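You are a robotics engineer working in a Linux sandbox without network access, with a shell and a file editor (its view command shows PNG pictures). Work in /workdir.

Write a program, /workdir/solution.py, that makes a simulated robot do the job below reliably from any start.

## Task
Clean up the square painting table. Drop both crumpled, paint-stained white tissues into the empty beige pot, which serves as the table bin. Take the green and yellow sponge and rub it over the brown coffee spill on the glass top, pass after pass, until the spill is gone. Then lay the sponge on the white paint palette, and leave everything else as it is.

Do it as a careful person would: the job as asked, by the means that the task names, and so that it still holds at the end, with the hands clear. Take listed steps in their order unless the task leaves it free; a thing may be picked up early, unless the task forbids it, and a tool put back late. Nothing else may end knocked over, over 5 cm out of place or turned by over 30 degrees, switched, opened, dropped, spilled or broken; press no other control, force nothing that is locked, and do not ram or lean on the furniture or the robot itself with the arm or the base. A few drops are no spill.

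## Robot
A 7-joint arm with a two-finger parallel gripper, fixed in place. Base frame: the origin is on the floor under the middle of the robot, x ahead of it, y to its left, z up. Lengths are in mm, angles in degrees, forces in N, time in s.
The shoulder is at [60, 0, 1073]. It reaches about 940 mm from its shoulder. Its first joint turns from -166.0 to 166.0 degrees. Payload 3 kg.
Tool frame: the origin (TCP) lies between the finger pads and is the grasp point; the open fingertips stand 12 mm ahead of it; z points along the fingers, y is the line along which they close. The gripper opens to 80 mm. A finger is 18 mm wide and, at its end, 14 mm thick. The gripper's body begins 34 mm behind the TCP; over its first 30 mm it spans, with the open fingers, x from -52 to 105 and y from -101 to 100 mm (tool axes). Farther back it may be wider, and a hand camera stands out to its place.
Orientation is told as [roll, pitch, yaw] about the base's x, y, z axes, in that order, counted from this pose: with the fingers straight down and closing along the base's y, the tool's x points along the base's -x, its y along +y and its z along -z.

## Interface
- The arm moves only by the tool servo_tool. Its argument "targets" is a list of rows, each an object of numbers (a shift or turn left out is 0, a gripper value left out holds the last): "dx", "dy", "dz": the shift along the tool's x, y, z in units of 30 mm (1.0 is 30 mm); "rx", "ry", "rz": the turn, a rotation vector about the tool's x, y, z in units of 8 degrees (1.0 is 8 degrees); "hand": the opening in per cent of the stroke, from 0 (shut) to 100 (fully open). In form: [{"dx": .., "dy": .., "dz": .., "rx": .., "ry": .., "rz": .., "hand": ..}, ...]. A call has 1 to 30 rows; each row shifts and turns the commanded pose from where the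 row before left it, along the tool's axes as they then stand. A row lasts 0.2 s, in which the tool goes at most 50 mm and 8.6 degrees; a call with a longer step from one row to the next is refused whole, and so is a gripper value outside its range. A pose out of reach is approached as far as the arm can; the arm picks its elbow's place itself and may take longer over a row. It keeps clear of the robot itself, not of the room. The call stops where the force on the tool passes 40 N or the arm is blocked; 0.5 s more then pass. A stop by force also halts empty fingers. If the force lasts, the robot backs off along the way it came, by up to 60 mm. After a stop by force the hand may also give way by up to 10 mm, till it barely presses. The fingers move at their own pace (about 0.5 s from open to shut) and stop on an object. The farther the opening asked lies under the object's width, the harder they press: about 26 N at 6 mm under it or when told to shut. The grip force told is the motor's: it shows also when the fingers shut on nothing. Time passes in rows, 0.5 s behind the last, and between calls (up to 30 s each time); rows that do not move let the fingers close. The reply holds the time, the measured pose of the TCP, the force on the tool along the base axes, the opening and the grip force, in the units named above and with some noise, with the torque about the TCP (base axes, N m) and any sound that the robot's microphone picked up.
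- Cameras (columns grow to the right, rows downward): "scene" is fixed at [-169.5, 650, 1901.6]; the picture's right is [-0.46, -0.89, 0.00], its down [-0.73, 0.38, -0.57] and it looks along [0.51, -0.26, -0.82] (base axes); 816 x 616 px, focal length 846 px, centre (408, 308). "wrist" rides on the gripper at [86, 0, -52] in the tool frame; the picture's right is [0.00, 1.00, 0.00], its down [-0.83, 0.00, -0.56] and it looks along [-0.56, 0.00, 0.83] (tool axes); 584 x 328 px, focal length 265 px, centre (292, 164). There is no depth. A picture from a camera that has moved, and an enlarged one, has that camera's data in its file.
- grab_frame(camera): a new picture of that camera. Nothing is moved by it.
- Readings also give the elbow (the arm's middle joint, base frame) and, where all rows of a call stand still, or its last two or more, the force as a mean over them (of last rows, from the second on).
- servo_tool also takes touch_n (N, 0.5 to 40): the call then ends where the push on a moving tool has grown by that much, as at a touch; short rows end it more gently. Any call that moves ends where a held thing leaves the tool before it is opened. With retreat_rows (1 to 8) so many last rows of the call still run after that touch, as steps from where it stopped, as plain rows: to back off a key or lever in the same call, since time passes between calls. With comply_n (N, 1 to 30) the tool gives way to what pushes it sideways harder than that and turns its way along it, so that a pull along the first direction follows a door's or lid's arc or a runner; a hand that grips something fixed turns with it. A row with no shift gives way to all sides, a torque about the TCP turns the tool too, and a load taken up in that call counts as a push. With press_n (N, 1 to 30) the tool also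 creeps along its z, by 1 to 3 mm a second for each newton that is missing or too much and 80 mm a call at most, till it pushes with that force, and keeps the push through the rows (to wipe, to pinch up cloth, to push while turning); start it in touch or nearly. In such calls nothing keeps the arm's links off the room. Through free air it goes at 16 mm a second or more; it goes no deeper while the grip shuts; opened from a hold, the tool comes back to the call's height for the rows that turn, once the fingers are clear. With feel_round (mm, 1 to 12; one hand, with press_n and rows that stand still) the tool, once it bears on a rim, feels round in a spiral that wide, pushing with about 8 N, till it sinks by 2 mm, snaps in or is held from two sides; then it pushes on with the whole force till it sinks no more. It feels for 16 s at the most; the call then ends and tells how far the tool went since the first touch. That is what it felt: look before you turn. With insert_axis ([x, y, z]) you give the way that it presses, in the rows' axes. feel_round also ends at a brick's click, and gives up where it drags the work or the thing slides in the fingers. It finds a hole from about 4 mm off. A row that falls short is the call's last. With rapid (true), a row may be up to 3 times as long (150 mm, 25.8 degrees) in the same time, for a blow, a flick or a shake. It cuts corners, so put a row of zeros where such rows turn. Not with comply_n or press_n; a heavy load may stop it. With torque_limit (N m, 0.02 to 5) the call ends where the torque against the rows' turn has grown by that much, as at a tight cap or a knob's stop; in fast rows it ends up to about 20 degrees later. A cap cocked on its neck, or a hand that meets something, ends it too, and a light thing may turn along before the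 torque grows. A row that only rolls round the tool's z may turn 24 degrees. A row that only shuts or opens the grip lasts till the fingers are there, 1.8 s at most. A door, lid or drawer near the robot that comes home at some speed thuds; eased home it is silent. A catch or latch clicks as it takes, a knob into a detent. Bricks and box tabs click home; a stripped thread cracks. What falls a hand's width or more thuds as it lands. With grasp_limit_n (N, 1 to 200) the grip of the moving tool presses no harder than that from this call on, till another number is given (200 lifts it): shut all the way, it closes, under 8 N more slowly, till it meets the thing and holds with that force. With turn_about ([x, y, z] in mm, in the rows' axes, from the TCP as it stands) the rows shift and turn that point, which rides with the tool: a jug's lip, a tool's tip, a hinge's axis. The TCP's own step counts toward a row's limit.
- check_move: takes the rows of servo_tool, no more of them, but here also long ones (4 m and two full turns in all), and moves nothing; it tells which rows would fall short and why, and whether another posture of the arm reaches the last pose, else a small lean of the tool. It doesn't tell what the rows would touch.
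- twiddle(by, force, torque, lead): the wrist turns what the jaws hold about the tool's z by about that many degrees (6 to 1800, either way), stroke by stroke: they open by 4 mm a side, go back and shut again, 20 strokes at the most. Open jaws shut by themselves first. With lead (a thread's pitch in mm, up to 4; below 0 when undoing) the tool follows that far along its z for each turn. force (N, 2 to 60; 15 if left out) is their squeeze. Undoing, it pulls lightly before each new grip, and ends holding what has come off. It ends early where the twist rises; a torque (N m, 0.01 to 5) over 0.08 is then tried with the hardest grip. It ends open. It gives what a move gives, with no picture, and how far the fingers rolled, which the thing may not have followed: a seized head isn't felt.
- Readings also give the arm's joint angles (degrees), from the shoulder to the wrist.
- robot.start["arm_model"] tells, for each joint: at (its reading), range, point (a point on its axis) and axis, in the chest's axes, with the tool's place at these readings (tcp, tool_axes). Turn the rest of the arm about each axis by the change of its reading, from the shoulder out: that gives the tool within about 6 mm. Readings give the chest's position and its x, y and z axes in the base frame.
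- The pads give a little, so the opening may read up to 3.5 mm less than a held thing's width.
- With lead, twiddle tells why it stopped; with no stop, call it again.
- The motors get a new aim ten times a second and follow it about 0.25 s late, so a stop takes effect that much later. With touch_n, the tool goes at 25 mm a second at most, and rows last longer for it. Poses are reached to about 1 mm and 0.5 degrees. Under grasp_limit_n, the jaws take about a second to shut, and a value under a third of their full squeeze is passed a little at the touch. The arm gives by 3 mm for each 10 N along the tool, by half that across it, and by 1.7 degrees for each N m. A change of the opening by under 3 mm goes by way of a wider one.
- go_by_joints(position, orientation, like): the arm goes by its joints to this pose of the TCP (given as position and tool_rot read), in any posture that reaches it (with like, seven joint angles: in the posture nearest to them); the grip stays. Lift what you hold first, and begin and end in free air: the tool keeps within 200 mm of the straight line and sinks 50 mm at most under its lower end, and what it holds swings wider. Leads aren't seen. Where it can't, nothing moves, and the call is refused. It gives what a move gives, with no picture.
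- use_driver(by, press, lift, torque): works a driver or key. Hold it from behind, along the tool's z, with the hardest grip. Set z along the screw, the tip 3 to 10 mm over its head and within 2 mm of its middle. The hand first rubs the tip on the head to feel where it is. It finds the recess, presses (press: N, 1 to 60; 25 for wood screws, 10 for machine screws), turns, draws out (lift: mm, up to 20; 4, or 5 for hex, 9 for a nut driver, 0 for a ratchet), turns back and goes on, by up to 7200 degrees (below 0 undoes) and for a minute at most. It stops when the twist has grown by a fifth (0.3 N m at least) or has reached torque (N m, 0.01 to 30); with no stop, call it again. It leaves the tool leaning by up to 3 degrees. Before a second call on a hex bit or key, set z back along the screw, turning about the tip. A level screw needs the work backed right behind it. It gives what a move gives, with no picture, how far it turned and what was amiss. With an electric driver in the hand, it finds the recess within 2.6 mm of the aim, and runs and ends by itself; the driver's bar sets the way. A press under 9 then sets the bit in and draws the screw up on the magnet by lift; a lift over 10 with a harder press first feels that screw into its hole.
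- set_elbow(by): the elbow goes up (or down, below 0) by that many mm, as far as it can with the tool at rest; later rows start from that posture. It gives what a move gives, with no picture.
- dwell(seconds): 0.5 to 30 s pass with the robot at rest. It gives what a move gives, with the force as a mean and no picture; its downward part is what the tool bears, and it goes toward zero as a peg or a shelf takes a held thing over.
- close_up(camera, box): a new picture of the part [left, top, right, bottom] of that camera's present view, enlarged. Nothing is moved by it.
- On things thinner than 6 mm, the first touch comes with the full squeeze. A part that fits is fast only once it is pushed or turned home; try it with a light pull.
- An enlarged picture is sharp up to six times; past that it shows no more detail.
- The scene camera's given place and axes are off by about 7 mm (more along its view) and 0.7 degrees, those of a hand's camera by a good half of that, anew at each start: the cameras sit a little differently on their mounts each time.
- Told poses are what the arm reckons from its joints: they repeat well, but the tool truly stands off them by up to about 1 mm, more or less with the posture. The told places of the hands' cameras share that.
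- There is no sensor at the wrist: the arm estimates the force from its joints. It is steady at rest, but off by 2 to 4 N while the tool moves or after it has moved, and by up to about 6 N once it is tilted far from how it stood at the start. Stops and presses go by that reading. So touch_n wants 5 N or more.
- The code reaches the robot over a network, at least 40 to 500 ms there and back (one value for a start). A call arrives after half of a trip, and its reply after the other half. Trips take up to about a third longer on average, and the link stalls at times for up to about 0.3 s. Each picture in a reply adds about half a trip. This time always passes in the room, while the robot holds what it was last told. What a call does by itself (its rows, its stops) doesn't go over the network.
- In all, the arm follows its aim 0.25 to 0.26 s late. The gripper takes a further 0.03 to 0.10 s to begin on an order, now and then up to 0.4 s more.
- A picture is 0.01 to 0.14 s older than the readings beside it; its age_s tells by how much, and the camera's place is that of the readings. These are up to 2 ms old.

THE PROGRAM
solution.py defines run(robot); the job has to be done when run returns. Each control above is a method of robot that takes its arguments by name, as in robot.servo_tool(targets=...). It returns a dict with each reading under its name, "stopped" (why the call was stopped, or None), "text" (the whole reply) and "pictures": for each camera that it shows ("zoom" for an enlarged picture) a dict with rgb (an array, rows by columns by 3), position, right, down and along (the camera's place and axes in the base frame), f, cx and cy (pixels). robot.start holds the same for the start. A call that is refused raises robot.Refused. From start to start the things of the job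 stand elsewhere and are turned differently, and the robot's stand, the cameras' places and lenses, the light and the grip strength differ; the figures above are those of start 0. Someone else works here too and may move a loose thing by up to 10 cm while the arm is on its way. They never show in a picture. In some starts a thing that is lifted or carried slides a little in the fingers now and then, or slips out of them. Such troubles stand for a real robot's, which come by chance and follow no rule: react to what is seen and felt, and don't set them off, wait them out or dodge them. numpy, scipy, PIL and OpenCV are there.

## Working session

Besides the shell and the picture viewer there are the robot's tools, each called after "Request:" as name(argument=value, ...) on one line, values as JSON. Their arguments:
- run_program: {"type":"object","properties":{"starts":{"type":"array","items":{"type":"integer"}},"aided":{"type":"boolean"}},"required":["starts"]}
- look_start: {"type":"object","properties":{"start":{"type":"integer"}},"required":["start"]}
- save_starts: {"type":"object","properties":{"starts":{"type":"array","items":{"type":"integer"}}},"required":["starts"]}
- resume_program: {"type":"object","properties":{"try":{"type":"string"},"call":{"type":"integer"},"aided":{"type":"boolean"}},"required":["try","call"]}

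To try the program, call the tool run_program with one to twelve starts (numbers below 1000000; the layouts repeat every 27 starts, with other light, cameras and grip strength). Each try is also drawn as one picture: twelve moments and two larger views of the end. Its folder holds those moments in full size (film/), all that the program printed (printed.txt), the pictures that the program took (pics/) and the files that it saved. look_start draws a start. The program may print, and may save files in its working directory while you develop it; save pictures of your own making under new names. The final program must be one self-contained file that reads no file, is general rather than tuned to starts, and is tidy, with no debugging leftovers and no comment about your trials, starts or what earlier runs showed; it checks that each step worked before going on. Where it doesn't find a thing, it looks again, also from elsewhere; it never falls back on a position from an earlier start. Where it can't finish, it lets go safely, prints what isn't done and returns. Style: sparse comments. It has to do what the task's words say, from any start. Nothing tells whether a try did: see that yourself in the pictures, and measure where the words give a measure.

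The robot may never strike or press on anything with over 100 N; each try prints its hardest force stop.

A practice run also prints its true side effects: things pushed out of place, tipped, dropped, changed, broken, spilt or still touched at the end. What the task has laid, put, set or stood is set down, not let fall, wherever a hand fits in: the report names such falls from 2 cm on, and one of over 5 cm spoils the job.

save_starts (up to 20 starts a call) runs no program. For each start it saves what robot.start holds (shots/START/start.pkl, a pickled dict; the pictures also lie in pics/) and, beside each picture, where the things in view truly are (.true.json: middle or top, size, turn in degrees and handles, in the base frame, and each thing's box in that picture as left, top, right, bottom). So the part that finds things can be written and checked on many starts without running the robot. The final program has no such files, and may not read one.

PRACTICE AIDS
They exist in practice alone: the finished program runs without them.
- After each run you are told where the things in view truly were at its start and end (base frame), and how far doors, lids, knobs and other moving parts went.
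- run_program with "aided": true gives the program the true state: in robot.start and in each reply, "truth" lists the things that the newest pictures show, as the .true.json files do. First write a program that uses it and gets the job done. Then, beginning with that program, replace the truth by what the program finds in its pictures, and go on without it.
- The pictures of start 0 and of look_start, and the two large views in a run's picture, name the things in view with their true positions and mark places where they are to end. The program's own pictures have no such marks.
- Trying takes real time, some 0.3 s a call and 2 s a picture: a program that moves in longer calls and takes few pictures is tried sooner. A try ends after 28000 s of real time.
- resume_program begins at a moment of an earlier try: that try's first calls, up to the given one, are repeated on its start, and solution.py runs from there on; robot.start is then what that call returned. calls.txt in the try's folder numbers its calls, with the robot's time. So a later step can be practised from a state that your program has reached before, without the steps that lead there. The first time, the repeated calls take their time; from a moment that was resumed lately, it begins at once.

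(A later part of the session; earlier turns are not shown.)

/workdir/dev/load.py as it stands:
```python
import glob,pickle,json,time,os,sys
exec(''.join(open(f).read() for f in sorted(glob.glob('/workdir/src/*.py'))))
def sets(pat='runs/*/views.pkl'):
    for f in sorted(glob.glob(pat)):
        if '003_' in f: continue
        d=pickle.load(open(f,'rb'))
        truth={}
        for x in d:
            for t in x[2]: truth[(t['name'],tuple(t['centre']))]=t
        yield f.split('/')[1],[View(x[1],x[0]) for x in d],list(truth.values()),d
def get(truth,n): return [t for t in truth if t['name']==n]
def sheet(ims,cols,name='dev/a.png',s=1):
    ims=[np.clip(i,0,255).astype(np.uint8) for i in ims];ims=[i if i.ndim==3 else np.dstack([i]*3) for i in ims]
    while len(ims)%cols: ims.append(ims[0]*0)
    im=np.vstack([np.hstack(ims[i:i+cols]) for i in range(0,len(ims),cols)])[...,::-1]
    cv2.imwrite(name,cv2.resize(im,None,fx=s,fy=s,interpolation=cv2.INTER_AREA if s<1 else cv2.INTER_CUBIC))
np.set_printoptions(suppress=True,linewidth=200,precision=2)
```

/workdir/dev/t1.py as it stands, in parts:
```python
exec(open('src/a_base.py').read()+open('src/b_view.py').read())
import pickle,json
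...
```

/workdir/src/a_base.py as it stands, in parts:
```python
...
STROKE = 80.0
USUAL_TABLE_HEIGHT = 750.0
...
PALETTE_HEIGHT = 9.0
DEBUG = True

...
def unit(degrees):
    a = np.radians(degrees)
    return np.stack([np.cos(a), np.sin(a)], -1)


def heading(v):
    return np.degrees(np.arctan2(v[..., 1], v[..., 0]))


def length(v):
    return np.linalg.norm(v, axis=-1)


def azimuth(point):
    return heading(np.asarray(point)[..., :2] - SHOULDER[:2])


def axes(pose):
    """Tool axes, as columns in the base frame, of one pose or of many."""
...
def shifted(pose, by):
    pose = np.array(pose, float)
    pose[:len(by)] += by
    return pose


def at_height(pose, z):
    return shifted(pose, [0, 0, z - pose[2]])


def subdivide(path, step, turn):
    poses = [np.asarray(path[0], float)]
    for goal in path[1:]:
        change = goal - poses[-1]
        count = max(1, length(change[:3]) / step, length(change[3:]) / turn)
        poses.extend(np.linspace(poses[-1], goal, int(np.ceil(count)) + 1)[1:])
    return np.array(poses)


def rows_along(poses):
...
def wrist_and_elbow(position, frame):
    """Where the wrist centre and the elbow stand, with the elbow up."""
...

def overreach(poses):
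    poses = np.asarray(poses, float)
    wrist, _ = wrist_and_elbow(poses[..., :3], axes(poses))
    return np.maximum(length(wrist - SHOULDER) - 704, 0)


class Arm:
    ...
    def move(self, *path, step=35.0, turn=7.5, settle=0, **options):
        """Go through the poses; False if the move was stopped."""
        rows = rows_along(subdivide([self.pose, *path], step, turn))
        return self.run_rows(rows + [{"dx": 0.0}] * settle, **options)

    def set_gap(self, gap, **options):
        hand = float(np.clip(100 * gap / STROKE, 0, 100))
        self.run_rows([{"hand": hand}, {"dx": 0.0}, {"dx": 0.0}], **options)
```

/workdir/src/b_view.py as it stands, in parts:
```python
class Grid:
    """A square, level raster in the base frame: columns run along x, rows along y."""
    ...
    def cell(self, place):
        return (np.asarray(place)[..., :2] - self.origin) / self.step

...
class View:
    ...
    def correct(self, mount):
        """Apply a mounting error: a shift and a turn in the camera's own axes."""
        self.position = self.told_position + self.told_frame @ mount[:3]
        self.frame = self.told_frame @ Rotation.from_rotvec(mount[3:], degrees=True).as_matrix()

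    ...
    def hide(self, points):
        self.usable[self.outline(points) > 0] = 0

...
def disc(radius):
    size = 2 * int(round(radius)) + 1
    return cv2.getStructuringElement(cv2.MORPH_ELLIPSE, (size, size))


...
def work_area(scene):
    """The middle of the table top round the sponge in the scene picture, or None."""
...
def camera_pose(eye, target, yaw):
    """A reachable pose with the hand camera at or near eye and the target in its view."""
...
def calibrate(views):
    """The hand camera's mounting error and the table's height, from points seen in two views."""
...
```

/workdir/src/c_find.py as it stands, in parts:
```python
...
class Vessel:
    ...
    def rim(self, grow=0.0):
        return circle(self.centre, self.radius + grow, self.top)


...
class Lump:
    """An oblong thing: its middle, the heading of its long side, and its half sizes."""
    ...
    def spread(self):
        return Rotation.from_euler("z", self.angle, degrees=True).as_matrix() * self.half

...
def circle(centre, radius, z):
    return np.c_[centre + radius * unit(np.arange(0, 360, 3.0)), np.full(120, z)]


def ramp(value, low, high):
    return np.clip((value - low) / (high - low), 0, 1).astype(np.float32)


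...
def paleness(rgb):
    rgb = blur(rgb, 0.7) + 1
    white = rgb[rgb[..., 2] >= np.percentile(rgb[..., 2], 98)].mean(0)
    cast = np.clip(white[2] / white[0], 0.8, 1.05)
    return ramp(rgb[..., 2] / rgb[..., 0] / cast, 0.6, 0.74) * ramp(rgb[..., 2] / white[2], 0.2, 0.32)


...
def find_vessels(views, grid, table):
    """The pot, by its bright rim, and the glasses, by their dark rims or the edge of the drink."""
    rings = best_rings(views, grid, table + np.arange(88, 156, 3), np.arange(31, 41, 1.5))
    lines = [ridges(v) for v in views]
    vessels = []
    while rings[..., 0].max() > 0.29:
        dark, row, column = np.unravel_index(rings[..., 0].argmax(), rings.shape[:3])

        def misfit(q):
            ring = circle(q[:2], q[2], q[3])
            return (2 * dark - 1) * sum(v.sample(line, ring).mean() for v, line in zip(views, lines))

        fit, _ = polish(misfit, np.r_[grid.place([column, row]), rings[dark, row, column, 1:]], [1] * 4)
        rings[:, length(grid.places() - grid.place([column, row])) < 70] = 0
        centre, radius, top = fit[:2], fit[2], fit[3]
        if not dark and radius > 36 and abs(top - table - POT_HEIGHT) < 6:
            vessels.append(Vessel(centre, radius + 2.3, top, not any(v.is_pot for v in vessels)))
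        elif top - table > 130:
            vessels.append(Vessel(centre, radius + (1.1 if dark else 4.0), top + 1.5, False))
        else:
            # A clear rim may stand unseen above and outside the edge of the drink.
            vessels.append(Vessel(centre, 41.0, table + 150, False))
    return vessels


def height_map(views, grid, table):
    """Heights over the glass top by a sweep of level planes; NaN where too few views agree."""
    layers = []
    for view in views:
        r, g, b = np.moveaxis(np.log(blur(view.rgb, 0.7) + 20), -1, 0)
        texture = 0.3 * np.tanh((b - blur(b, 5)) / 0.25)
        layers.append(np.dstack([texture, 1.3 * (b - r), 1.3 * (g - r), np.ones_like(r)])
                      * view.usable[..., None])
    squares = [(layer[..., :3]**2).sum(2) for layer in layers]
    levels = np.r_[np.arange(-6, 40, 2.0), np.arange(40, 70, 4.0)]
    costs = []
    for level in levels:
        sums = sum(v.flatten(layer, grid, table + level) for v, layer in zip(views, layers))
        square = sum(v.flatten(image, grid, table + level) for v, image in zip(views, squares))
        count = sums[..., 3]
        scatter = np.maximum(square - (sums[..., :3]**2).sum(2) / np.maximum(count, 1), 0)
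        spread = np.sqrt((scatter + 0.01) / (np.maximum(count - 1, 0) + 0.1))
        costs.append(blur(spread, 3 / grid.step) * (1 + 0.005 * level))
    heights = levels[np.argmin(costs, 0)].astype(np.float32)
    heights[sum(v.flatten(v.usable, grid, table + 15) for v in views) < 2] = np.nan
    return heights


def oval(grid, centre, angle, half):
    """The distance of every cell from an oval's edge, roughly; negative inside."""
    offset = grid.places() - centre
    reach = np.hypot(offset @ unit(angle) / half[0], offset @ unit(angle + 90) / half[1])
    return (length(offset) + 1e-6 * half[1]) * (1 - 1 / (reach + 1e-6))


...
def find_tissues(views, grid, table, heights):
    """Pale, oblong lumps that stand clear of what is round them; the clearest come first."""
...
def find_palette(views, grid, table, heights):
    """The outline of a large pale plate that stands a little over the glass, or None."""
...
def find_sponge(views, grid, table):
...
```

View /workdir/dev/a.png

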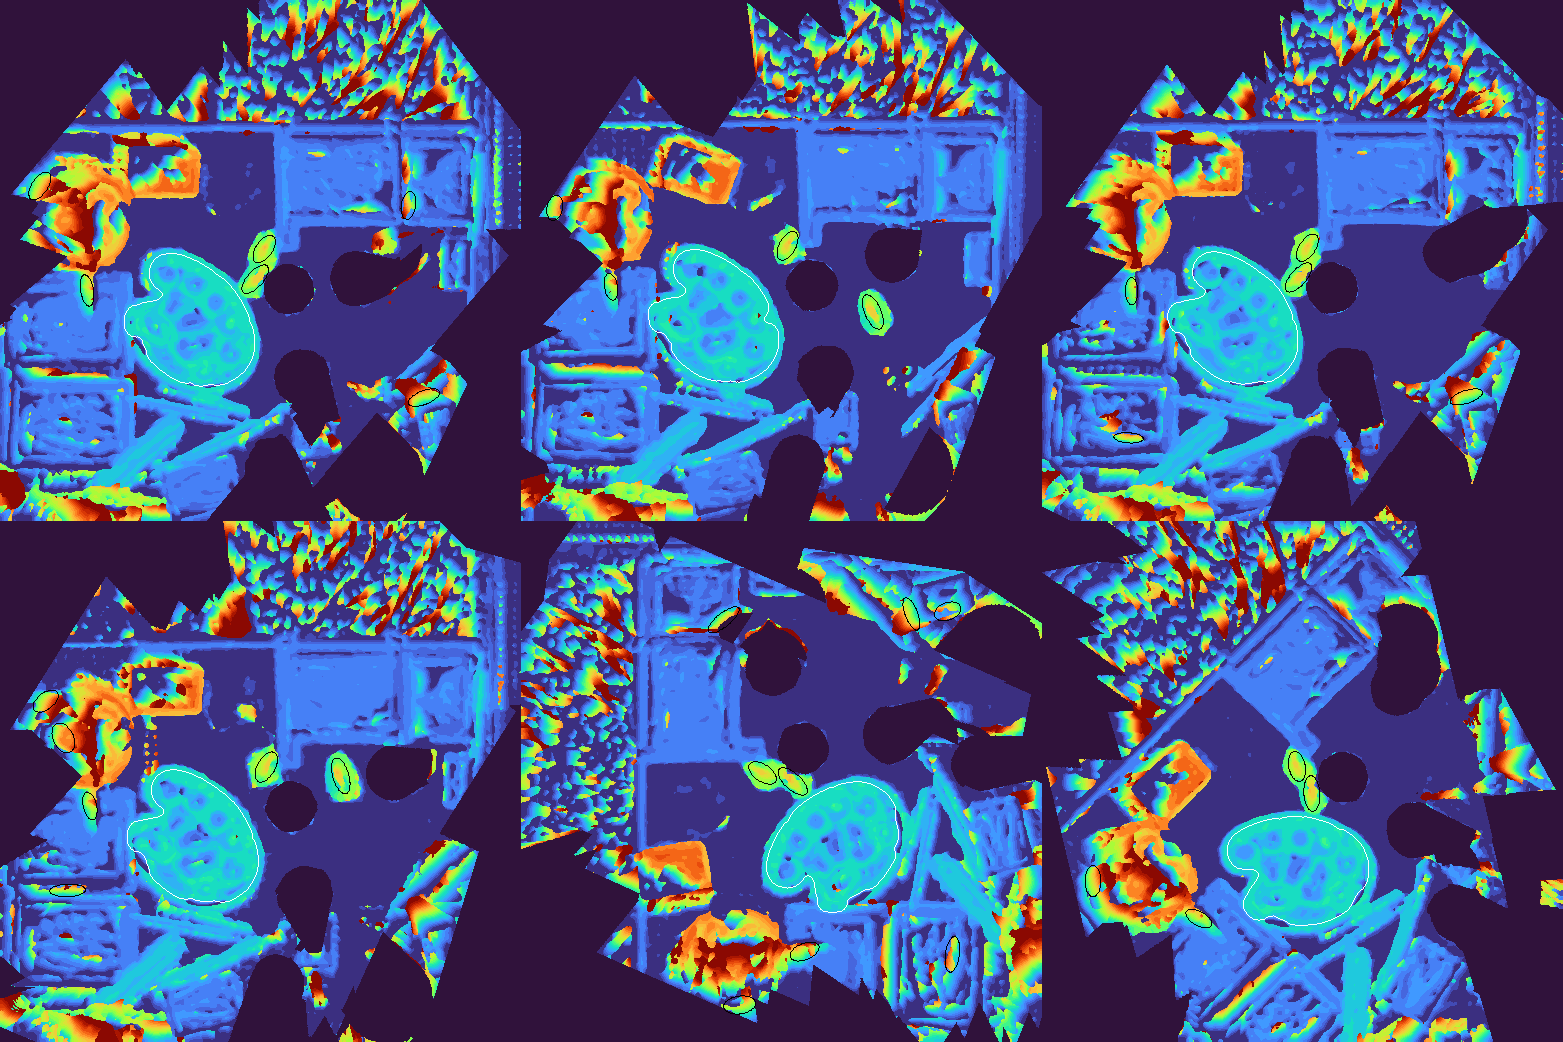

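```bash
cd /workdir; python3 - <<'E'
s=open('src/c_find.py').read()
s=s.replace("""    cast = np.clip(white[2] / white[0], 0.8, 1.05)
    return ramp(rgb[..., 2] / rgb[..., 0] / cast, 0.6, 0.74) * ramp(rgb[..., 2] / white[2], 0.2, 0.32)
""","""    r, g, b = np.moveaxis(rgb / np.clip(white, 0.8 * white[0], 1.05 * white[0]), -1, 0)
    return ramp(np.minimum(b, g) / r, 0.6, 0.74) * ramp(b, 0.2, 0.32)
""")
s=s.replace("(1 + 0.005 * level))","(1 + 0.005 * level) + 0.012 * ramp(level, 8, 12))")
s=s.replace("for v in views) < 2]","for v in views) < 3]")
open('src/c_find.py','w').write(s)
E
cat > src/d_plan.py <<'E'


def hull_points(near, far, spacing=8.0):
    """Points on the faces of a block, given by the four corners of each end."""
    corners = np.array([near, far], float)[:, [[0, 1], [3, 2]]]
    counts = [int(length(np.diff(corners, axis=i)).max() / spacing) + 2 for i in range(3)]
    cells = np.stack(np.meshgrid(*[np.linspace(0, 1, n) for n in counts]), -1).reshape(-1, 3)
    cells = cells[(np.abs(cells - 0.5) == 0.5).any(1)]
    weights = np.stack([1 - cells, cells], -1)
    return np.einsum("ni,nj,nk,ijkc->nc", weights[:, 0], weights[:, 1], weights[:, 2], corners)


def face(x0, x1, y0, y1, z):
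    return [(x0, y0, z), (x1, y0, z), (x1, y1, z), (x0, y1, z)]


def extruded(section, half_width):
    return hull_points(*[[(x, y, z) for x, z in section] for y in (-half_width, half_width)])


HAND = np.vstack([
    hull_points(face(-19.5, 19.5, -101, 101, -34), face(-29, 29, -100, 100, -108)),
    hull_points(face(-52, -30, -15, 15, -45), face(-52, -30, -15, 15, -81)),
    hull_points(face(-38, 38, -88, -25, -108), face(-38, 38, -88, -25, -146), 12),
    hull_points(face(-8, 8, 44, 100, -108), face(-8, 8, 44, 100, -124), 16),
    extruded([(109, -69), (89, -82), (76, -62.5), (96, -49.5)], 12),
    extruded([(85, -78), (30, -100), (27, -89), (81, -68)], 5),
    *[circle(np.zeros(2), 45 if z > -160 else 52, z)[::4] for z in range(-108, -210, -10)],
])
HAND_ROUGH = HAND[np.unique((HAND // 19).astype(int), axis=0, return_index=True)[1]]
FINGER = np.vstack([hull_points(face(-9, 9, 0, 14.5, 12), face(-9, 9, 0, 14.5, -5), 10),
                    hull_points(face(-10, 10, 5, 20, -15), face(-10.5, 10.5, 10, 26, -27), 16)])


def finger_points(gap):
    gap = np.asarray(gap, float)[..., None, None]
    one = FINGER + gap * np.array([0, 0.5, 0])
    return np.concatenate([one, one * [1, -1, 1]], -2)


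def in_room(points, poses):
    frames = np.swapaxes(axes(poses), -1, -2)
    return points.astype(np.float32) @ frames.astype(np.float32) + np.float32(poses[..., None, :3])


def corner_distance(sideways, upward):
    outside = np.sqrt(np.maximum(sideways, 0)**2 + np.maximum(upward, 0)**2)
    return outside + np.minimum(np.maximum(sideways, upward), 0)


class Obstacles:
    """What stands on the table: upright cylinders, and patches of the grid with a height each."""

    def __init__(self, table, vessels, grid, patches):
        self.table, self.vessels, self.grid = table, vessels, grid
        self.patches = []
        for mask, top in patches:
            if mask.any():
                away = ndimage.distance_transform_edt(~mask) - ndimage.distance_transform_edt(mask)
                self.patches.append((np.float32(away * grid.step).ravel(), float(top)))

    def distance(self, points):
        """The least distance of each set of points from the things."""
        x, y, z = (np.ascontiguousarray(points[..., i], np.float32) for i in range(3))
        least = np.full(x.shape[:-1], 100.0)
        for vessel in self.vessels:
            cx, cy, radius, top = map(float, (*vessel.centre, vessel.radius, vessel.top))
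            sideways = np.sqrt((x - cx)**2 + (y - cy)**2) - radius
            least = np.minimum(least, corner_distance(sideways, z - top).min(-1))
        column, row = (np.clip((c - float(o)) / self.grid.step + 0.5, 0, self.grid.size - 1).astype(np.int32)
                       for c, o in zip((x, y), self.grid.origin))
        cells = row * self.grid.size + column
        for away, top in self.patches:
            least = np.minimum(least, corner_distance(away[cells], z - top).min(-1))
        return least

    def clearance(self, poses, gap, shape=HAND):
        """The room round the hand, wrist and forearm; the fingers may come down to the table."""
        body = in_room(shape, poses)
        wrist, elbow = wrist_and_elbow(poses[..., :3], axes(poses))
        links = np.stack([wrist + part * (elbow - wrist) for part in (0, 0.15, 0.3)], -2)
        room = [self.distance(body), body[..., 2].min(-1) - self.table + 2,
                3 * (self.distance(links) - 72), links[..., 2].min(-1) - self.table - 110]
        if gap is not None:
            room.append(self.distance(in_room(finger_points(gap), poses)) + 1.5)
        return np.min(room, 0)


def crowding(room):
    return 40 * np.exp(-np.maximum(room, 0) / 4.5) + 9 * np.maximum(-room, 0) + 0.1 * np.maximum(30 - room, 0)


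def awkwardness(poses):
    """A cost for leaning the hand and for poses near the limits of the arm."""
    tilt = length(poses[..., 3:5])
    spin = poses[..., 5] - azimuth(poses)
    return (0.03 * tilt + 5 * np.maximum(tilt - 40, 0) + 5 * overreach(poses)
            + 2 * np.maximum(np.abs(spin - 45) - 145, 0))


def evolve(cost, low, high, rounds=45):
    """Minimise cost(candidates, hand shape) within bounds, from many random starts."""
    random = np.random.default_rng(0)
    low, high = np.array(low, float), np.array(high, float)
    pool = random.uniform(low, high, (100 * rounds, len(low)))
    costs = cost(pool, HAND_ROUGH)
    for keep, shape, reach in ((rounds, HAND_ROUGH, (0.12, 0.02)), (rounds // 7, HAND, (0.04, 0.004))):
        pool = pool[np.argsort(costs)[:keep]]
        for scale in np.geomspace(*reach, rounds):
            steps = random.normal(0, scale, (12, *pool.shape)) * np.minimum(high - low, 120)
            steps[0] = 0
            trials = np.clip(pool + steps, low, high)
            costs = cost(trials.reshape(-1, len(low)), shape).reshape(12, -1)
            pool, costs = trials[costs.argmin(0), np.arange(keep)], costs.min(0)
    return pool[[costs.argmin()]], costs.min()


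@dataclass
class Plan:
    pose: np.ndarray
    gap: float
    room: float
    cost: float


def plan_pinch(tissue, obstacles, rounds=45):
    """A grasp of the tissue, searched over the hand's attitude and the tissue's place in it."""
    def build(q):
        poses = np.c_[np.zeros((len(q), 3)), q[:, :3]]
        frames = axes(poses)
        poses[:, :3] = tissue.centre - np.einsum("nij,nj->ni", frames, q[:, 3:])
        closing = frames[:, :, 1]
        width = 2 * length(closing @ tissue.spread())
        return poses, closing, width + 10 + 2 * np.abs(q[:, 4]) + 20 * np.abs(closing[:, 2])

    def cost(q, shape):
        poses, closing, gap = build(q)
        tips = in_room(finger_points(gap), poses)[..., 2].min(-1) - (tissue.centre[2] - tissue.half[2])
        lengthwise = np.abs(closing[:, :2] @ unit(tissue.angle))
        loose = (0.06 * q[:, 3]**2 + 0.01 * q[:, 4]**2 + 0.12 * np.maximum(q[:, 5] - 4, 0)**2
                 + 2 * lengthwise + 20 * closing[:, 2]**2)
        return (crowding(obstacles.clearance(poses, gap, shape)) + awkwardness(poses) + loose
                + 10 * np.maximum(2 - tips, 0) + 10 * np.maximum(gap - STROKE, 0))

    ahead = azimuth(tissue.centre)
    best, least = evolve(cost, [-40, -40, ahead - 100, -10, -10, 0], [40, 40, ahead + 190, 10, 10, 12], rounds)
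    poses, _, gap = build(best)
    room = obstacles.clearance(poses, gap)[0]
    gaps = np.minimum(gap[0] + np.array([14, 10, 6, 3, 0]), STROKE)
    gap = next(g for g in gaps if obstacles.clearance(poses, g)[0] > min(room, 10) - 0.5)
    return Plan(poses[0], gap, room, least)


def plan_push(tissue, shift, obstacles):
    """The start of a level stroke in which one open finger slides the tissue by shift."""
    way = shift / length(shift)
    behind = tissue.centre[:2] - way * (length(np.r_[way, 0] @ tissue.spread()) + 9 + PUSH_RUN_UP)

    def build(q):
        poses = np.c_[np.zeros((len(q), 3)), q[:, :3]]
        fingers = in_room(finger_points(STROKE), poses)
        pusher = np.where(q[:, 3, None, None] > 0, *np.split(fingers, 2, 1))
        poses[:, :2] = behind - pusher[:, FINGER[:, 2] > 0, :2].mean(1)
        poses[:, 2] = obstacles.table + 3 - fingers[..., 2].min(1)
        return poses, pusher[..., 2].min(1) - fingers[..., 2].min(1)

    def room(poses, shape):
        stroke = np.r_[shift + PUSH_RUN_UP * way, 0, 0, 0, 0]
        return np.min([obstacles.clearance(poses + part * stroke, STROKE, shape) for part in (0, 0.5, 1)], 0)

    def cost(q, shape):
        poses, too_high = build(q)
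        return crowding(room(poses, shape)) + awkwardness(poses) + 0.2 * too_high**2

    ahead = azimuth(tissue.centre)
    best, least = evolve(cost, [-40, -40, ahead - 100, -1], [40, 40, ahead + 190, 1], 21)
    poses, _ = build(best)
    return Plan(poses[0], STROKE, room(poses, HAND)[0], least)
E
sed -i 's/^DEBUG = True/PUSH_RUN_UP = 6.0\n&/' src/a_base.py
cat > dev/t7.py <<'E'
exec(open('dev/load.py').read())
print(len(HAND),len(HAND_ROUGH),len(FINGER))
def world(off,pot,infl):
    off=np.array(off,float);G=Grid(off+[560,380],390,1.5)
    ves=[Vessel(off+pot,40,850,True),Vessel(off+[620,422],36.7,892,False),Vessel(off+[640,553],41,900,False),Vessel(off+[598,690],41,900,False)]
    if infl: ves.append(Vessel(off+[640,553],54,950,False))
    else: ves+=[Vessel(off+[688,557],8,948,False),Vessel(off+[678,556],8,925,False)]
    pal=oval(G,off+[474,466],50,[105,80])<0
    return Obstacles(750,ves,G,[(pal,759),(oval(G,off+[435,250],0,[52,38])<0,782)])
np.set_printoptions(precision=0)
if __name__=='__main__':
  for name,off,t,ang,half,pot in (('A0',(-50,100),(570,406),131,27,(724,404)),('A17',(50,100),(570,406),131,27,(717,411)),('B',(0,0),(583,361),122,23.5,(717,380)),('9',(0,0),(701,400),78,27,(779,385)),('16',(0,50),(694,376),74,27,(773,371)),('14',(0,50),(711,461),66,27,(740,375))):
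    for infl in ((0,1) if name=='14' else (1,)):
        O=world(off,pot,infl);T=Lump(np.r_[np.add(off,t),762.5],ang,np.array([half,12,12.5]));t0=time.time()
        p=plan_pinch(T,O);print(name,infl,p.pose,'in hand',axes(p.pose).T@(T.centre-p.pose[:3]),'gap %.0f room %.1f cost %.1f t %.1f'%(p.gap,p.room,p.cost,time.time()-t0))
        if name[0] not in 'AB':
          for L in (30,55):
            for a in range(0,360,30):
                s=L*unit(a);T2=Lump(T.centre+np.r_[s,0],ang,T.half)
                if O.distance(np.linspace(T.centre,T2.centre,5))<16: continue
                t0=time.time();p=plan_pinch(T2,O,14);q=plan_push(T,s,O)
                print('     ',L,a,'pinch %.1f %.1f push %.1f %.1f'%(p.room,p.cost,q.room,q.cost),q.pose[3:],round(time.time()-t0,1))
E
python3 dev/t7.py
```

```text
1898 328 44
A0 1 [510. 497. 771.  31.  -3. -13.] in hand [-3. 10. 12.] gap 80 room 4.6 cost 27.7 t 1.0
A17 1 [611. 496. 771.  31.   0.  -8.] in hand [-2. 10. 12.] gap 80 room 4.2 cost 29.4 t 0.9
B 1 [581. 358. 767.  14.  26.  60.] in hand [-1. -0.  6.] gap 68 room 14.9 cost 6.0 t 1.0
9 1 [700. 400. 772.   1.  -2. 130.] in hand [ 0. -1.  9.] gap 70 room -0.4 cost 51.6 t 1.0
      30 30 pinch -3.0 82.2 push 4.0 24.7 [ -5.   4. -14.] 0.7
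      30 60 pinch -2.9 78.7 push 8.8 8.7 [ -1.   2. -12.] 0.8
      30 90 pinch -2.1 75.4 push 9.9 6.9 [  5.  -0. -12.] 0.8
      30 120 pinch -1.5 60.1 push 3.3 22.3 [ 7. -1. -7.] 0.8
      30 150 pinch -1.2 59.1 push -2.3 64.7 [ 7. -0. -8.] 0.9
      30 180 pinch 0.0 54.8 push -2.9 88.6 [  8.   4. -15.] 0.9
      30 210 pinch 2.7 30.7 push -2.1 83.3 [  6.   4. 153.] 0.9
      30 240 pinch 5.5 22.5 push -7.0 108.1 [  1.  16. 179.] 0.9
      30 270 pinch 1.4 40.5 push -7.9 115.4 [ -7.  21. 182.] 0.9
      30 300 pinch 2.3 36.6 push -3.4 93.7 [ 0.  6. -2.] 0.8
      55 60 pinch 1.8 36.9 push 0.6 40.1 [ -5.   5. 153.] 0.8
      55 90 pinch 4.5 27.0 push -2.0 67.5 [ 9.  3. -5.] 0.8
      55 120 pinch 0.4 50.5 push -1.9 63.6 [ 3.  2. -3.] 0.9
      55 210 pinch 7.8 20.0 push -6.4 101.2 [ -1.  -1. 148.] 0.8
      55 240 pinch 18.6 3.0 push -5.1 102.2 [ -5.  10. 144.] 0.9
      55 270 pinch 18.7 2.9 push -9.2 136.3 [10.  5.  5.] 0.9
      55 300 pinch 7.3 19.7 push -3.5 96.3 [ 0.  6. -2.] 0.9
16 1 [693. 419. 771.   3.   6. 148.] in hand [-3. -6.  9.] gap 80 room 1.7 cost 36.2 t 1.1
      30 30 pinch -0.2 61.6 push 5.0 16.8 [ -1.   2. -26.] 0.9
      30 60 pinch -1.4 59.4 push 12.4 4.4 [  3.  -1. -26.] 0.9
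      30 90 pinch -0.7 56.3 push 10.8 5.8 [ 2.  0. -8.] 0.9
      30 120 pinch -1.8 62.4 push 1.5 31.7 [ 4. -1. -2.] 0.9
      30 150 pinch -0.0 58.5 push -3.7 77.1 [  6.  -2. -11.] 0.9
      30 180 pinch 4.5 26.4 push -3.9 78.8 [  7.  -4. -19.] 0.9
      30 210 pinch 12.0 8.1 push -4.9 111.0 [ 14.   2. -19.] 0.8
      30 240 pinch 15.3 5.0 push -0.9 58.2 [ -1.   5. 146.] 0.8
      30 270 pinch 12.7 5.6 push -2.3 70.7 [ 6.  3. -8.] 0.8
      30 300 pinch 2.2 34.8 push 4.2 21.5 [ -5.   3. -11.] 0.8
      55 60 pinch -2.9 78.4 push 3.7 26.2 [  6.   2. -18.] 0.8
      55 90 pinch -6.6 109.5 push 5.7 14.7 [  4.   0. -15.] 0.8
      55 210 pinch 18.6 3.9 push -4.9 119.5 [  8.   5. -21.] 0.8
      55 240 pinch 30.0 0.8 push -1.1 58.6 [ -1.   5. 146.] 0.8
      55 270 pinch 24.6 1.6 push -2.4 70.5 [ 6.  2. -8.] 0.8
      55 300 pinch 11.5 9.1 push -2.7 71.6 [-3.  3. -2.] 0.9
14 0 [706. 512. 775.   3.  12. 154.] in hand [ 5.  1. 12.] gap 80 room -1.3 cost 98.5 t 1.2
      30 0 pinch -4.0 225.1 push -9.9 140.3 [19. -6. 65.] 1.0
      30 30 pinch -3.1 250.6 push -10.7 142.0 [  1.  22. 148.] 0.9
      30 60 pinch -1.7 246.1 push -1.9 115.2 [  4.  12. 150.] 0.9
      30 90 pinch -1.8 190.1 push -15.2 181.9 [  2. -12. 164.] 0.9
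      30 120 pinch -1.6 139.3 push -17.7 204.1 [  3.  -6. 152.] 1.0
      30 150 pinch -9.7 187.6 push -21.4 238.6 [-3. 19. 65.] 0.9
      30 180 pinch -14.4 184.5 push -24.8 286.2 [  6.   3. 144.] 0.9
      30 210 pinch -9.3 144.6 push -22.4 302.9 [  7.   6. 140.] 1.0
      30 240 pinch -7.7 128.2 push -19.2 276.0 [ 11.   7. 167.] 0.9
      30 270 pinch -6.7 112.8 push -16.4 209.4 [ 10.   5. 175.] 1.0
      30 300 pinch -6.6 114.9 push -20.0 234.2 [  0.   4. 165.] 1.0
      30 330 pinch -6.3 174.6 push -11.0 180.1 [17. -1. 61.] 1.0
      55 0 pinch -26.9 330.2 push -14.0 171.6 [ 26. -12.  68.] 1.0
      55 30 pinch -1.6 335.3 push -15.3 183.3 [  3.  22. 142.] 0.9
      55 60 pinch -1.9 346.0 push -2.0 118.5 [  4.  12. 149.] 0.9
      55 90 pinch -7.9 332.4 push -15.6 185.4 [ -0. -10. 160.] 0.9
      55 120 pinch -6.9 184.0 push -23.9 260.4 [  5.  -6. 160.] 0.9
      55 150 pinch -14.2 186.7 push -26.8 286.9 [ 4. 12. 62.] 1.0
      55 180 pinch -13.6 177.9 push -32.9 343.0 [-2. 26. 69.] 1.0
      55 240 pinch -10.6 149.8 push -23.3 308.3 [ 12.   8. 170.] 1.1
      55 330 pinch -22.9 261.5 push -13.0 184.5 [17. -1. 58.] 1.1
14 1 [709. 506. 774.   5.   9. 154.] in hand [-0. -3. 12.] gap 80 room -1.5 cost 97.0 t 1.2
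      30 0 pinch -4.7 234.2 push -14.0 171.0 [21. -5. 73.] 1.0
      30 30 pinch -2.7 258.5 push -10.7 142.8 [  1.  22. 148.] 0.9
      30 60 pinch -1.6 247.6 push -1.8 115.3 [  4.  12. 150.] 1.0
      30 90 pinch -2.3 221.1 push -15.4 184.0 [ -0.  -9. 160.] 1.0
      30 120 pinch -8.2 169.1 push -17.6 203.4 [  3.  -7. 152.] 0.9
      30 150 pinch -12.1 168.2 push -21.5 239.4 [-1. 18. 63.] 1.0
      30 180 pinch -14.2 183.3 push -24.9 286.0 [  6.   2. 145.] 1.0
      30 210 pinch -9.6 161.1 push -22.4 302.9 [  7.   6. 140.] 1.0
      30 240 pinch -14.1 178.9 push -19.4 275.8 [ 11.   6. 168.] 0.9
      30 270 pinch -5.7 105.0 push -14.7 232.6 [  5.   9. 169.] 0.9
      30 300 pinch -5.8 110.7 push -19.9 234.2 [  0.   4. 165.] 1.0
      30 330 pinch -5.0 199.7 push -17.3 202.1 [-12.  20.  69.] 1.0
      55 0 pinch -27.1 328.2 push -19.2 218.2 [-13.  14.  68.] 1.0
      55 30 pinch -1.6 335.3 push -15.3 183.2 [  3.  22. 142.] 0.9
      55 60 pinch -0.5 374.1 push -3.6 118.9 [  5.  10. 157.] 0.9
      55 90 pinch -14.5 395.4 push -15.6 185.2 [  0. -10. 161.] 1.0
      55 180 pinch -15.0 187.8 push -27.7 323.9 [10.  8. 71.] 1.0
      55 240 pinch -10.6 149.8 push -23.3 308.3 [ 12.   8. 170.] 0.9
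      55 330 pinch -22.9 261.5 push -18.0 209.2 [-12.  20.  68.] 0.9
```

```bash
cd /workdir; cat > dev/t8.py <<'E'
__name__='x';import sys;sys.modules['x']=sys.modules['__main__']
exec(open('dev/t7.py').read())
for name,off,t,ang,half,pot in (('A0',(-50,100),(570,406),131,27,(724,404)),('9',(0,0),(701,400),78,27,(1779,385)),('16',(0,50),(694,376),74,27,(1773,371)),('14',(0,50),(711,461),66,27,(1740,375))):
    O=world(off,pot,1);T=Lump(np.r_[np.add(off,t),762.5],ang,np.array([half,12,12.5]));t0=time.time()
    p=plan_pinch(T,O);print(name,p.pose,'in hand',axes(p.pose).T@(T.centre-p.pose[:3]),'gap %.0f room %.1f cost %.1f t %.1f'%(p.gap,p.room,p.cost,time.time()-t0),O.clearance(p.pose[None],None),overreach(p.pose))
    if name[0]=='A':
        for L in (15,25):
            for a in range(180,300,20):
                s=L*unit(a);T2=Lump(T.centre+np.r_[s,0],ang,T.half)
                p=plan_pinch(T2,O,21);q=plan_push(T,s,O)
                print('     ',L,a,'pinch %.1f %.1f push %.1f %.1f'%(p.room,p.cost,q.room,q.cost),q.pose[3:])
E
python3 dev/t8.py
```

```text
1898 328 44
A0 [510. 497. 771.  31.  -3. -13.] in hand [-3. 10. 12.] gap 80 room 4.6 cost 27.7 t 1.4 [5.] 0.0
      15 180 pinch 8.8 11.1 push -20.8 233.5 [ 34. -21. -32.]
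      15 200 pinch 8.3 11.9 push -20.1 227.1 [-2. 40. 93.]
      15 220 pinch 9.2 11.0 push -15.2 182.5 [40. -0.  5.]
      15 240 pinch 7.7 13.6 push -8.0 117.5 [ 38. -13.  -7.]
      15 260 pinch 6.6 17.8 push 1.5 32.6 [ 31.  -6. -12.]
      15 280 pinch 3.4 29.1 push 4.9 18.4 [ 31. -12. 156.]
      25 180 pinch 9.2 8.8 push -20.8 233.4 [ 34. -21. -33.]
      25 200 pinch 10.6 7.3 push -20.1 227.2 [-2. 40. 93.]
      25 220 pinch 11.4 7.0 push -15.2 182.5 [40. -0.  5.]
      25 240 pinch 11.7 8.1 push -8.1 117.5 [ 37. -14.  -7.]
      25 260 pinch 10.1 11.0 push 1.3 34.3 [ 34. -21.  -8.]
      25 280 pinch 8.5 13.5 push 4.5 18.6 [ 26. -11. -25.]
9 [705. 399. 767. -14.  20. 125.] in hand [-1.  3.  5.] gap 72 room 20.2 cost 3.9 t 1.2 [20.] 0.0
16 [697. 424. 767.  -6.  22. 105.] in hand [-0.  2.  5.] gap 63 room 22.3 cost 2.9 t 1.3 [22.] 0.0
14 [712. 504. 773.   4.  10. 158.] in hand [-3. -5. 12.] gap 80 room 3.2 cost 76.1 t 1.2 [3.] 8.40614185997913
```

```bash
cd /workdir; python3 - <<'E'
s=open('src/a_base.py').read()
s=s.replace("def overreach(poses):","def overreach(poses, limit=700):").replace("- 704, 0)","- limit, 0)").replace("PUSH_RUN_UP = 6.0\n","")
open('src/a_base.py','w').write(s)
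s=open('src/d_plan.py').read()
s=s.replace("5 * overreach(poses)\n            + 2","0.1 * overreach(poses)\n            + 5 * overreach(poses, 715) + 2")
s=s[:s.index("\n\ndef plan_push")]
open('src/d_plan.py','w').write(s)
E
cat > dev/t8.py <<'E'
__name__='x';import sys;sys.modules['x']=sys.modules['__main__']
exec(open('dev/t7.py').read())
for name,off,t,ang,half,pot,infl in (('14',(0,50),(711,461),66,27,(1740,375),1),('14',(0,50),(711,461),66,27,(1740,375),0),('14',(0,50),(711,461),66,27,(740,375),0)):
  for rounds in (45,100):
    O=world(off,pot,infl);T=Lump(np.r_[np.add(off,t),762.5],ang,np.array([half,12,12.5]));t0=time.time()
    p=plan_pinch(T,O,rounds);print(name,p.pose,'in hand',axes(p.pose).T@(T.centre-p.pose[:3]),'gap %.0f room %.1f cost %.1f t %.1f'%(p.gap,p.room,p.cost,time.time()-t0),overreach(p.pose),[Obstacles(750,[v],O.grid,[]).distance(in_room(HAND,p.pose)).round() for v in O.vessels])
E
python3 dev/t8.py
```

```text
1898 328 44
14 [710. 509. 774.   2.  12. 156.] in hand [ 1. -0. 12.] gap 80 room 5.7 cost 26.6 t 1.1 15.085883655114344 [np.float64(100.0), np.float64(6.0), np.float64(30.0), np.float64(100.0), np.float64(17.0)]
14 [711. 508. 774.   2.  12. 157.] in hand [-0. -0. 12.] gap 80 room 5.7 cost 26.1 t 5.0 14.972340798379605 [np.float64(100.0), np.float64(6.0), np.float64(29.0), np.float64(100.0), np.float64(16.0)]
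14 [714. 502. 773.   3.  10. 156.] in hand [-6. -5. 12.] gap 80 room 6.5 cost 27.0 t 1.2 15.089257925913103 [np.float64(100.0), np.float64(7.0), np.float64(32.0), np.float64(100.0), np.float64(27.0), np.float64(33.0)]
14 [711. 508. 774.   2.  12. 157.] in hand [-1. -1. 12.] gap 80 room 5.7 cost 26.0 t 5.7 14.980138388322871 [np.float64(100.0), np.float64(6.0), np.float64(28.0), np.float64(100.0), np.float64(24.0), np.float64(30.0)]
14 [705. 505. 773.   3.   7. 156.] in hand [ 3. -7. 11.] gap 80 room -0.9 cost 63.0 t 1.2 14.827820181203037 [np.float64(-1.0), np.float64(-1.0), np.float64(21.0), np.float64(100.0), np.float64(16.0), np.float64(22.0)]
14 [707. 507. 772.   4.   8. 156.] in hand [ 2. -4. 10.] gap 80 room -1.1 cost 62.3 t 6.1 14.996201985094785 [np.float64(-1.0), np.float64(-1.0), np.float64(21.0), np.float64(100.0), np.float64(16.0), np.float64(22.0)]
```

```bash
cd /workdir; cat >> src/d_plan.py <<'E'


def plan_drop(pot, held_at, gap, yaw, obstacles):
    """A pose that holds the tissue in the pot's mouth, with the fingertips just over the rim."""
    def build(q):
        poses = np.c_[np.zeros((len(q), 3)), q]
        poses[:, :2] = pot.centre - (axes(poses) @ held_at)[:, :2]
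        poses[:, 2] = pot.top + 4 - in_room(finger_points(gap), poses)[..., 2].min(-1)
        return poses

    def cost(q, shape):
        poses = build(q)
        return (crowding(obstacles.clearance(poses, None, shape)) + awkwardness(poses)
                + 60 * axes(poses)[:, 2, 1]**2 + 0.005 * np.abs(q[:, 2] - yaw))

    ahead = azimuth(pot.centre)
    best, least = evolve(cost, [-40, -40, ahead - 100], [40, 40, ahead + 190], 28)
    poses = build(best)
    return Plan(poses[0], gap, obstacles.clearance(poses, None)[0], least)


def plan_rim_grip(pot, shift, obstacles):
    """A pinch of the pot's wall from which the pot can be carried by shift without turning."""
    def build(q):
        outward = unit(q[:, 0] + 90) * np.sign(q[:, 2:])
        place = pot.centre + (pot.radius - 2) * outward
        return np.c_[place, np.full(len(q), pot.top - 6), q[:, 1:2] * unit(q[:, 0]), q[:, 0]]

    def stages(poses):
        return np.array([poses + part * np.r_[shift, 0, 0, 0, 0] for part in (0, 0.33, 0.67, 1)])

    def cost(q, shape):
        poses = stages(build(q))
        room = np.min([obstacles.clearance(stage, RIM_GAP, shape) for stage in poses], 0)
        return crowding(room) + awkwardness(poses[0]) + awkwardness(poses[-1])

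    ahead = azimuth(pot.centre)
    best, least = evolve(cost, [ahead - 100, -30, -20], [ahead + 190, 30, 20], 14)
    poses = stages(build(best))[:, 0]
    return Plan(poses[0], RIM_GAP, obstacles.clearance(poses, RIM_GAP).min(), least)


def way_in(plan, obstacles, rise=75.0):
    """The pose above a grasp from which the hand comes down with most room."""
    across = unit(heading(axes(plan.pose)[:, 1]) + 90)
    starts = [shifted(plan.pose, [*(slant * rise * across), rise]) for slant in np.linspace(-0.6, 0.6, 13)]

    def cost(start):
        poses = subdivide([start, plan.pose], 5, 5)
        return (crowding(obstacles.clearance(poses, plan.gap)).mean() + overreach(poses, 715).max()
                + 0.005 * length(start[:2] - plan.pose[:2]))

    return min(starts, key=cost)


def route(start, goal, gap, obstacles, load=None):
    """A path up, across and down. A load, given by its points in the hand, is kept from over glasses."""
    across = unit(heading(goal - start) + 90)
    glasses = [v for v in obstacles.vessels if not v.is_pot]
    paths = []
    for level in np.arange(max(start[2], goal[2]), max(start[2], goal[2], obstacles.table + 300) + 1, 30):
        up, over = at_height(start, level), at_height(goal, level)
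        for swing in (0,) if load is None else range(-160, 161, 40):
            bends = [shifted(up + part * (over - up), swing * across) for part in (0.2, 0.8)]
            paths.append([start, up, *bends, over, goal])

    def cost(path):
        poses = subdivide(path, 12, 5)
        room = obstacles.clearance(poses, gap, HAND_ROUGH) - 3
        total = 0.5 * len(poses) + 20 * overreach(poses, 715).sum()
        if load is not None:
            room = np.minimum(room, obstacles.distance(in_room(load, poses)))
            total += sum(np.maximum(v.radius + 45 - length(poses[:, :2] - v.centre), 0).sum() for v in glasses) / 3
        return total + 3 * crowding(room).sum()

    return min(paths, key=cost)[1:]
E
sed -i 's/^DEBUG = True/RIM_GAP = 26.0\n&/' src/a_base.py
cat > src/e_job.py <<'E'


class Job:
    def __init__(self, robot):
        self.robot = robot
        self.arm = Arm(robot)
        self.mount = None
        self.table = USUAL_TABLE_HEIGHT
        self.middle = self.grid = self.heights = self.views = None
        self.vessels, self.tissues = [], []
        self.sponge = self.palette = self.pot_home = None
        self.binned = 0

    @property
    def pot(self):
        return next((v for v in self.vessels if v.is_pot), None)

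    def photograph(self):
        picture = self.robot.grab_frame(camera="wrist")["pictures"]["wrist"]
        view = View(picture, self.arm.pose, self.arm.gap)
        LOG.append((self.arm.pose, picture, self.arm.gap))
        if self.mount is not None:
            view.correct(self.mount)
        return view

    def obstacles(self, without=()):
        places = self.grid.places()
        kept = [thing for thing in [*self.vessels, *self.tissues, self.sponge]
                if thing is not None and not any(thing is other for other in without)]
        patches = []
        if self.heights is not None:
            lumps = np.zeros(places.shape[:2], bool)
            for lump in kept:
                if lump is self.sponge:
                    lumps |= self.grid.filled(lump.corners()[:4])
                elif isinstance(lump, Lump):
                    patches.append((oval(self.grid, lump.centre[:2], lump.angle, lump.half) < -5, lump.centre[2] + 6))
            patches.append((lumps | self.clutter, self.table + 36))
        if self.palette is not None:
            patches.append((self.grid.filled(self.palette), self.table + PALETTE_HEIGHT))
        return Obstacles(self.table, [v for v in kept if isinstance(v, Vessel)], self.grid, patches)

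    def travel(self, goal, load=None, without=(), **options):
        path = route(self.arm.pose, goal, self.arm.gap, self.obstacles(without), load)
        ok = self.arm.move(*path, settle=2, **options)
        if DEBUG and (not ok or np.abs(self.arm.pose - goal).max() > 2): print('travel', goal.round(), (self.arm.pose - goal).round(1), self.arm.stopped)
        return ok

    def find_work_area(self):
        self.middle = work_area(View(self.robot.start["pictures"]["scene"]))
        self.grid = Grid(self.middle + 70 * unit(azimuth(self.middle)), 390, 1.5)

    def survey(self):
        ahead = azimuth(self.middle)
        stations = [(out, side, 170, 0.75 * out + 25) for i, out in enumerate((-30, 100, 230))
                    for side in (-180, -60, 60, 180)[::(-1)**i]]
        if self.mount is None:
            stations = [(-120, 0, 0, 60), (0, -160, 85, 0), *stations, (200, 0, 170, 0)]
        views = []
        for out, side, spin, aim in stations:
            eye = np.r_[self.middle + out * unit(ahead) + side * unit(ahead + 90), self.table + 355]
            self.travel(camera_pose(eye, np.r_[self.middle + aim * unit(ahead), self.table], ahead + spin))
            views.append(self.photograph())
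        SURVEYS.append((len(LOG) - len(views), len(LOG), self.middle))
        if self.mount is None:
            self.mount, self.table = calibrate(views)
            print('calib', self.mount.round(1), round(self.table, 1))
        self.read_table(views)

    def read_table(self, views):
        self.views = views
        self.vessels = find_vessels(views, self.grid, self.table)
        for vessel in self.vessels:
            for view in views:
                view.hide(np.r_[circle(vessel.centre, min(vessel.radius + 1, 42), min(vessel.top, self.table + 150)),
                                circle(vessel.centre, min(vessel.radius - 1, 39), self.table)])
        self.heights = height_map(views, self.grid, self.table)
        self.tissues = find_tissues(views, self.grid, self.table, self.heights)
        self.palette = find_palette(views, self.grid, self.table, self.heights)
        self.sponge = find_sponge(views, self.grid, self.table)
        tall = (self.heights > 18).astype(np.uint8)
        for lump in [*self.tissues, self.sponge]:
            if lump is not None:
                tall[cv2.dilate(self.grid.filled(lump.corners()[:4]).astype(np.uint8), disc(6)) > 0] = 0
        self.clutter = cv2.morphologyEx(tall, cv2.MORPH_OPEN, disc(8)) > 0

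    def come_down(self, goal):
        """Close in on goal in stages, so that errors are taken out on the way."""
        start = self.arm.pose
        for part in (0.6, 1.0):
            ok = self.arm.move(start + part * (goal - start), step=5, settle=1, touch_n=9)
            print('  down', (self.arm.pose - start - part * (goal - start)).round(1), self.arm.force, np.round(self.arm.reply['joint angles']), self.arm.stopped)
            if not ok:
                return False
        return True

    def pick_tissue(self, tissue, plan):
        above = way_in(plan, self.obstacles([tissue]))
        self.travel(above)
        self.photograph()
        self.arm.set_gap(plan.gap)
        self.arm.move(above)
        if self.come_down(plan.pose):
            self.arm.set_gap(0, grasp_limit_n=TISSUE_GRIP)
            print('  grip', self.arm.gap, self.arm.reply['finger_force'])
            self.photograph()
        self.arm.move(above, step=8)
        print('  lifted', self.arm.gap, self.arm.stopped)
        self.photograph()
        return self.arm.gap > 2

    def drop_tissue(self, held_at):
        gap = min(STROKE, self.arm.gap + 35)
        plan = plan_drop(self.pot, held_at, gap, self.arm.pose[5], self.obstacles())
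        print('drop', plan)
        load = held_at + 20 * np.r_[np.eye(3), -np.eye(3)]
        self.travel(shifted(plan.pose, [0, 0, 60]), load, step=20)
        self.photograph()
        self.come_down(plan.pose)
        print('  gap', self.arm.gap)
        self.arm.set_gap(gap)
        self.arm.move(shifted(plan.pose, [0, 0, 60]), step=12)
        self.arm.set_gap(STROKE)
        self.photograph()

    def bin_tissues(self):
        for _ in range(2):
            self.survey()
            if not self.tissues:
                break
            plans = [plan_pinch(t, self.obstacles([t])) for t in self.tissues[:2 - self.binned]]
            tissue, plan = min(zip(self.tissues, plans), key=lambda pair: pair[1].cost)
            held_at = axes(plan.pose).T @ (tissue.centre - plan.pose[:3])
            print(plan, held_at)
            if plan.room < 2:
                break
            if self.pick_tissue(tissue, plan):
                self.tissues = [t for t in self.tissues if t is not tissue]
                self.drop_tissue(held_at * [1, 0, 1])
                self.binned += 1
            self.arm.set_gap(STROKE)
E
python3 - <<'E'
s=open('src/b_view.py').read()
s=s.replace("""* 2)))

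""","""* 2)))

    def filled(self, outline):
        mask = np.zeros((self.size, self.size), np.uint8)
        return cv2.fillPoly(mask, [self.cell(outline).round().astype(np.int32)], 1) > 0

""",1)
open('src/b_view.py','w').write(s)
s=open('src/c_find.py').read()
s=s.replace("# A clear rim may stand unseen above and outside the edge of the drink.","# A clear rim or a straw may stand unseen above and outside the edge of the drink.").replace("41.0, table + 150","54.0, table + 200")
open('src/c_find.py','w').write(s)
s=open('src/a_base.py').read()
s=s.replace("DEBUG = True","TISSUE_GRIP = 10.0\nDEBUG = True\nLOG, SURVEYS = [], []\nnp.set_printoptions(suppress=True, precision=1, linewidth=200, legacy='1.25')")
s=s.replace("""        count = max(1, length(change[:3]) / step, length(change[3:]) / turn)
""","""        count = max(length(change[:3]) / step, length(change[3:]) / turn)
""")
open('src/a_base.py','w').write(s)
E
cat src/*.py > solution.py; cat >> solution.py <<'E'
import pickle
def run(robot):
    job=Job(robot)
    try:
        job.find_work_area();job.bin_tissues()
        a=job.arm
        print(robot.check_move(targets=rows_along(np.array([a.pose,shifted(a.pose,[0,0,50]),shifted(a.pose,[400,0,50])]))))
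        p=np.r_[job.pot.centre,job.table];job.travel(camera_pose(p+[0,0,320],p,azimuth(p)+170));job.photograph()
    finally: pickle.dump((LOG,SURVEYS),open('log.pkl','wb'))
E
```

```text
(no output)
```

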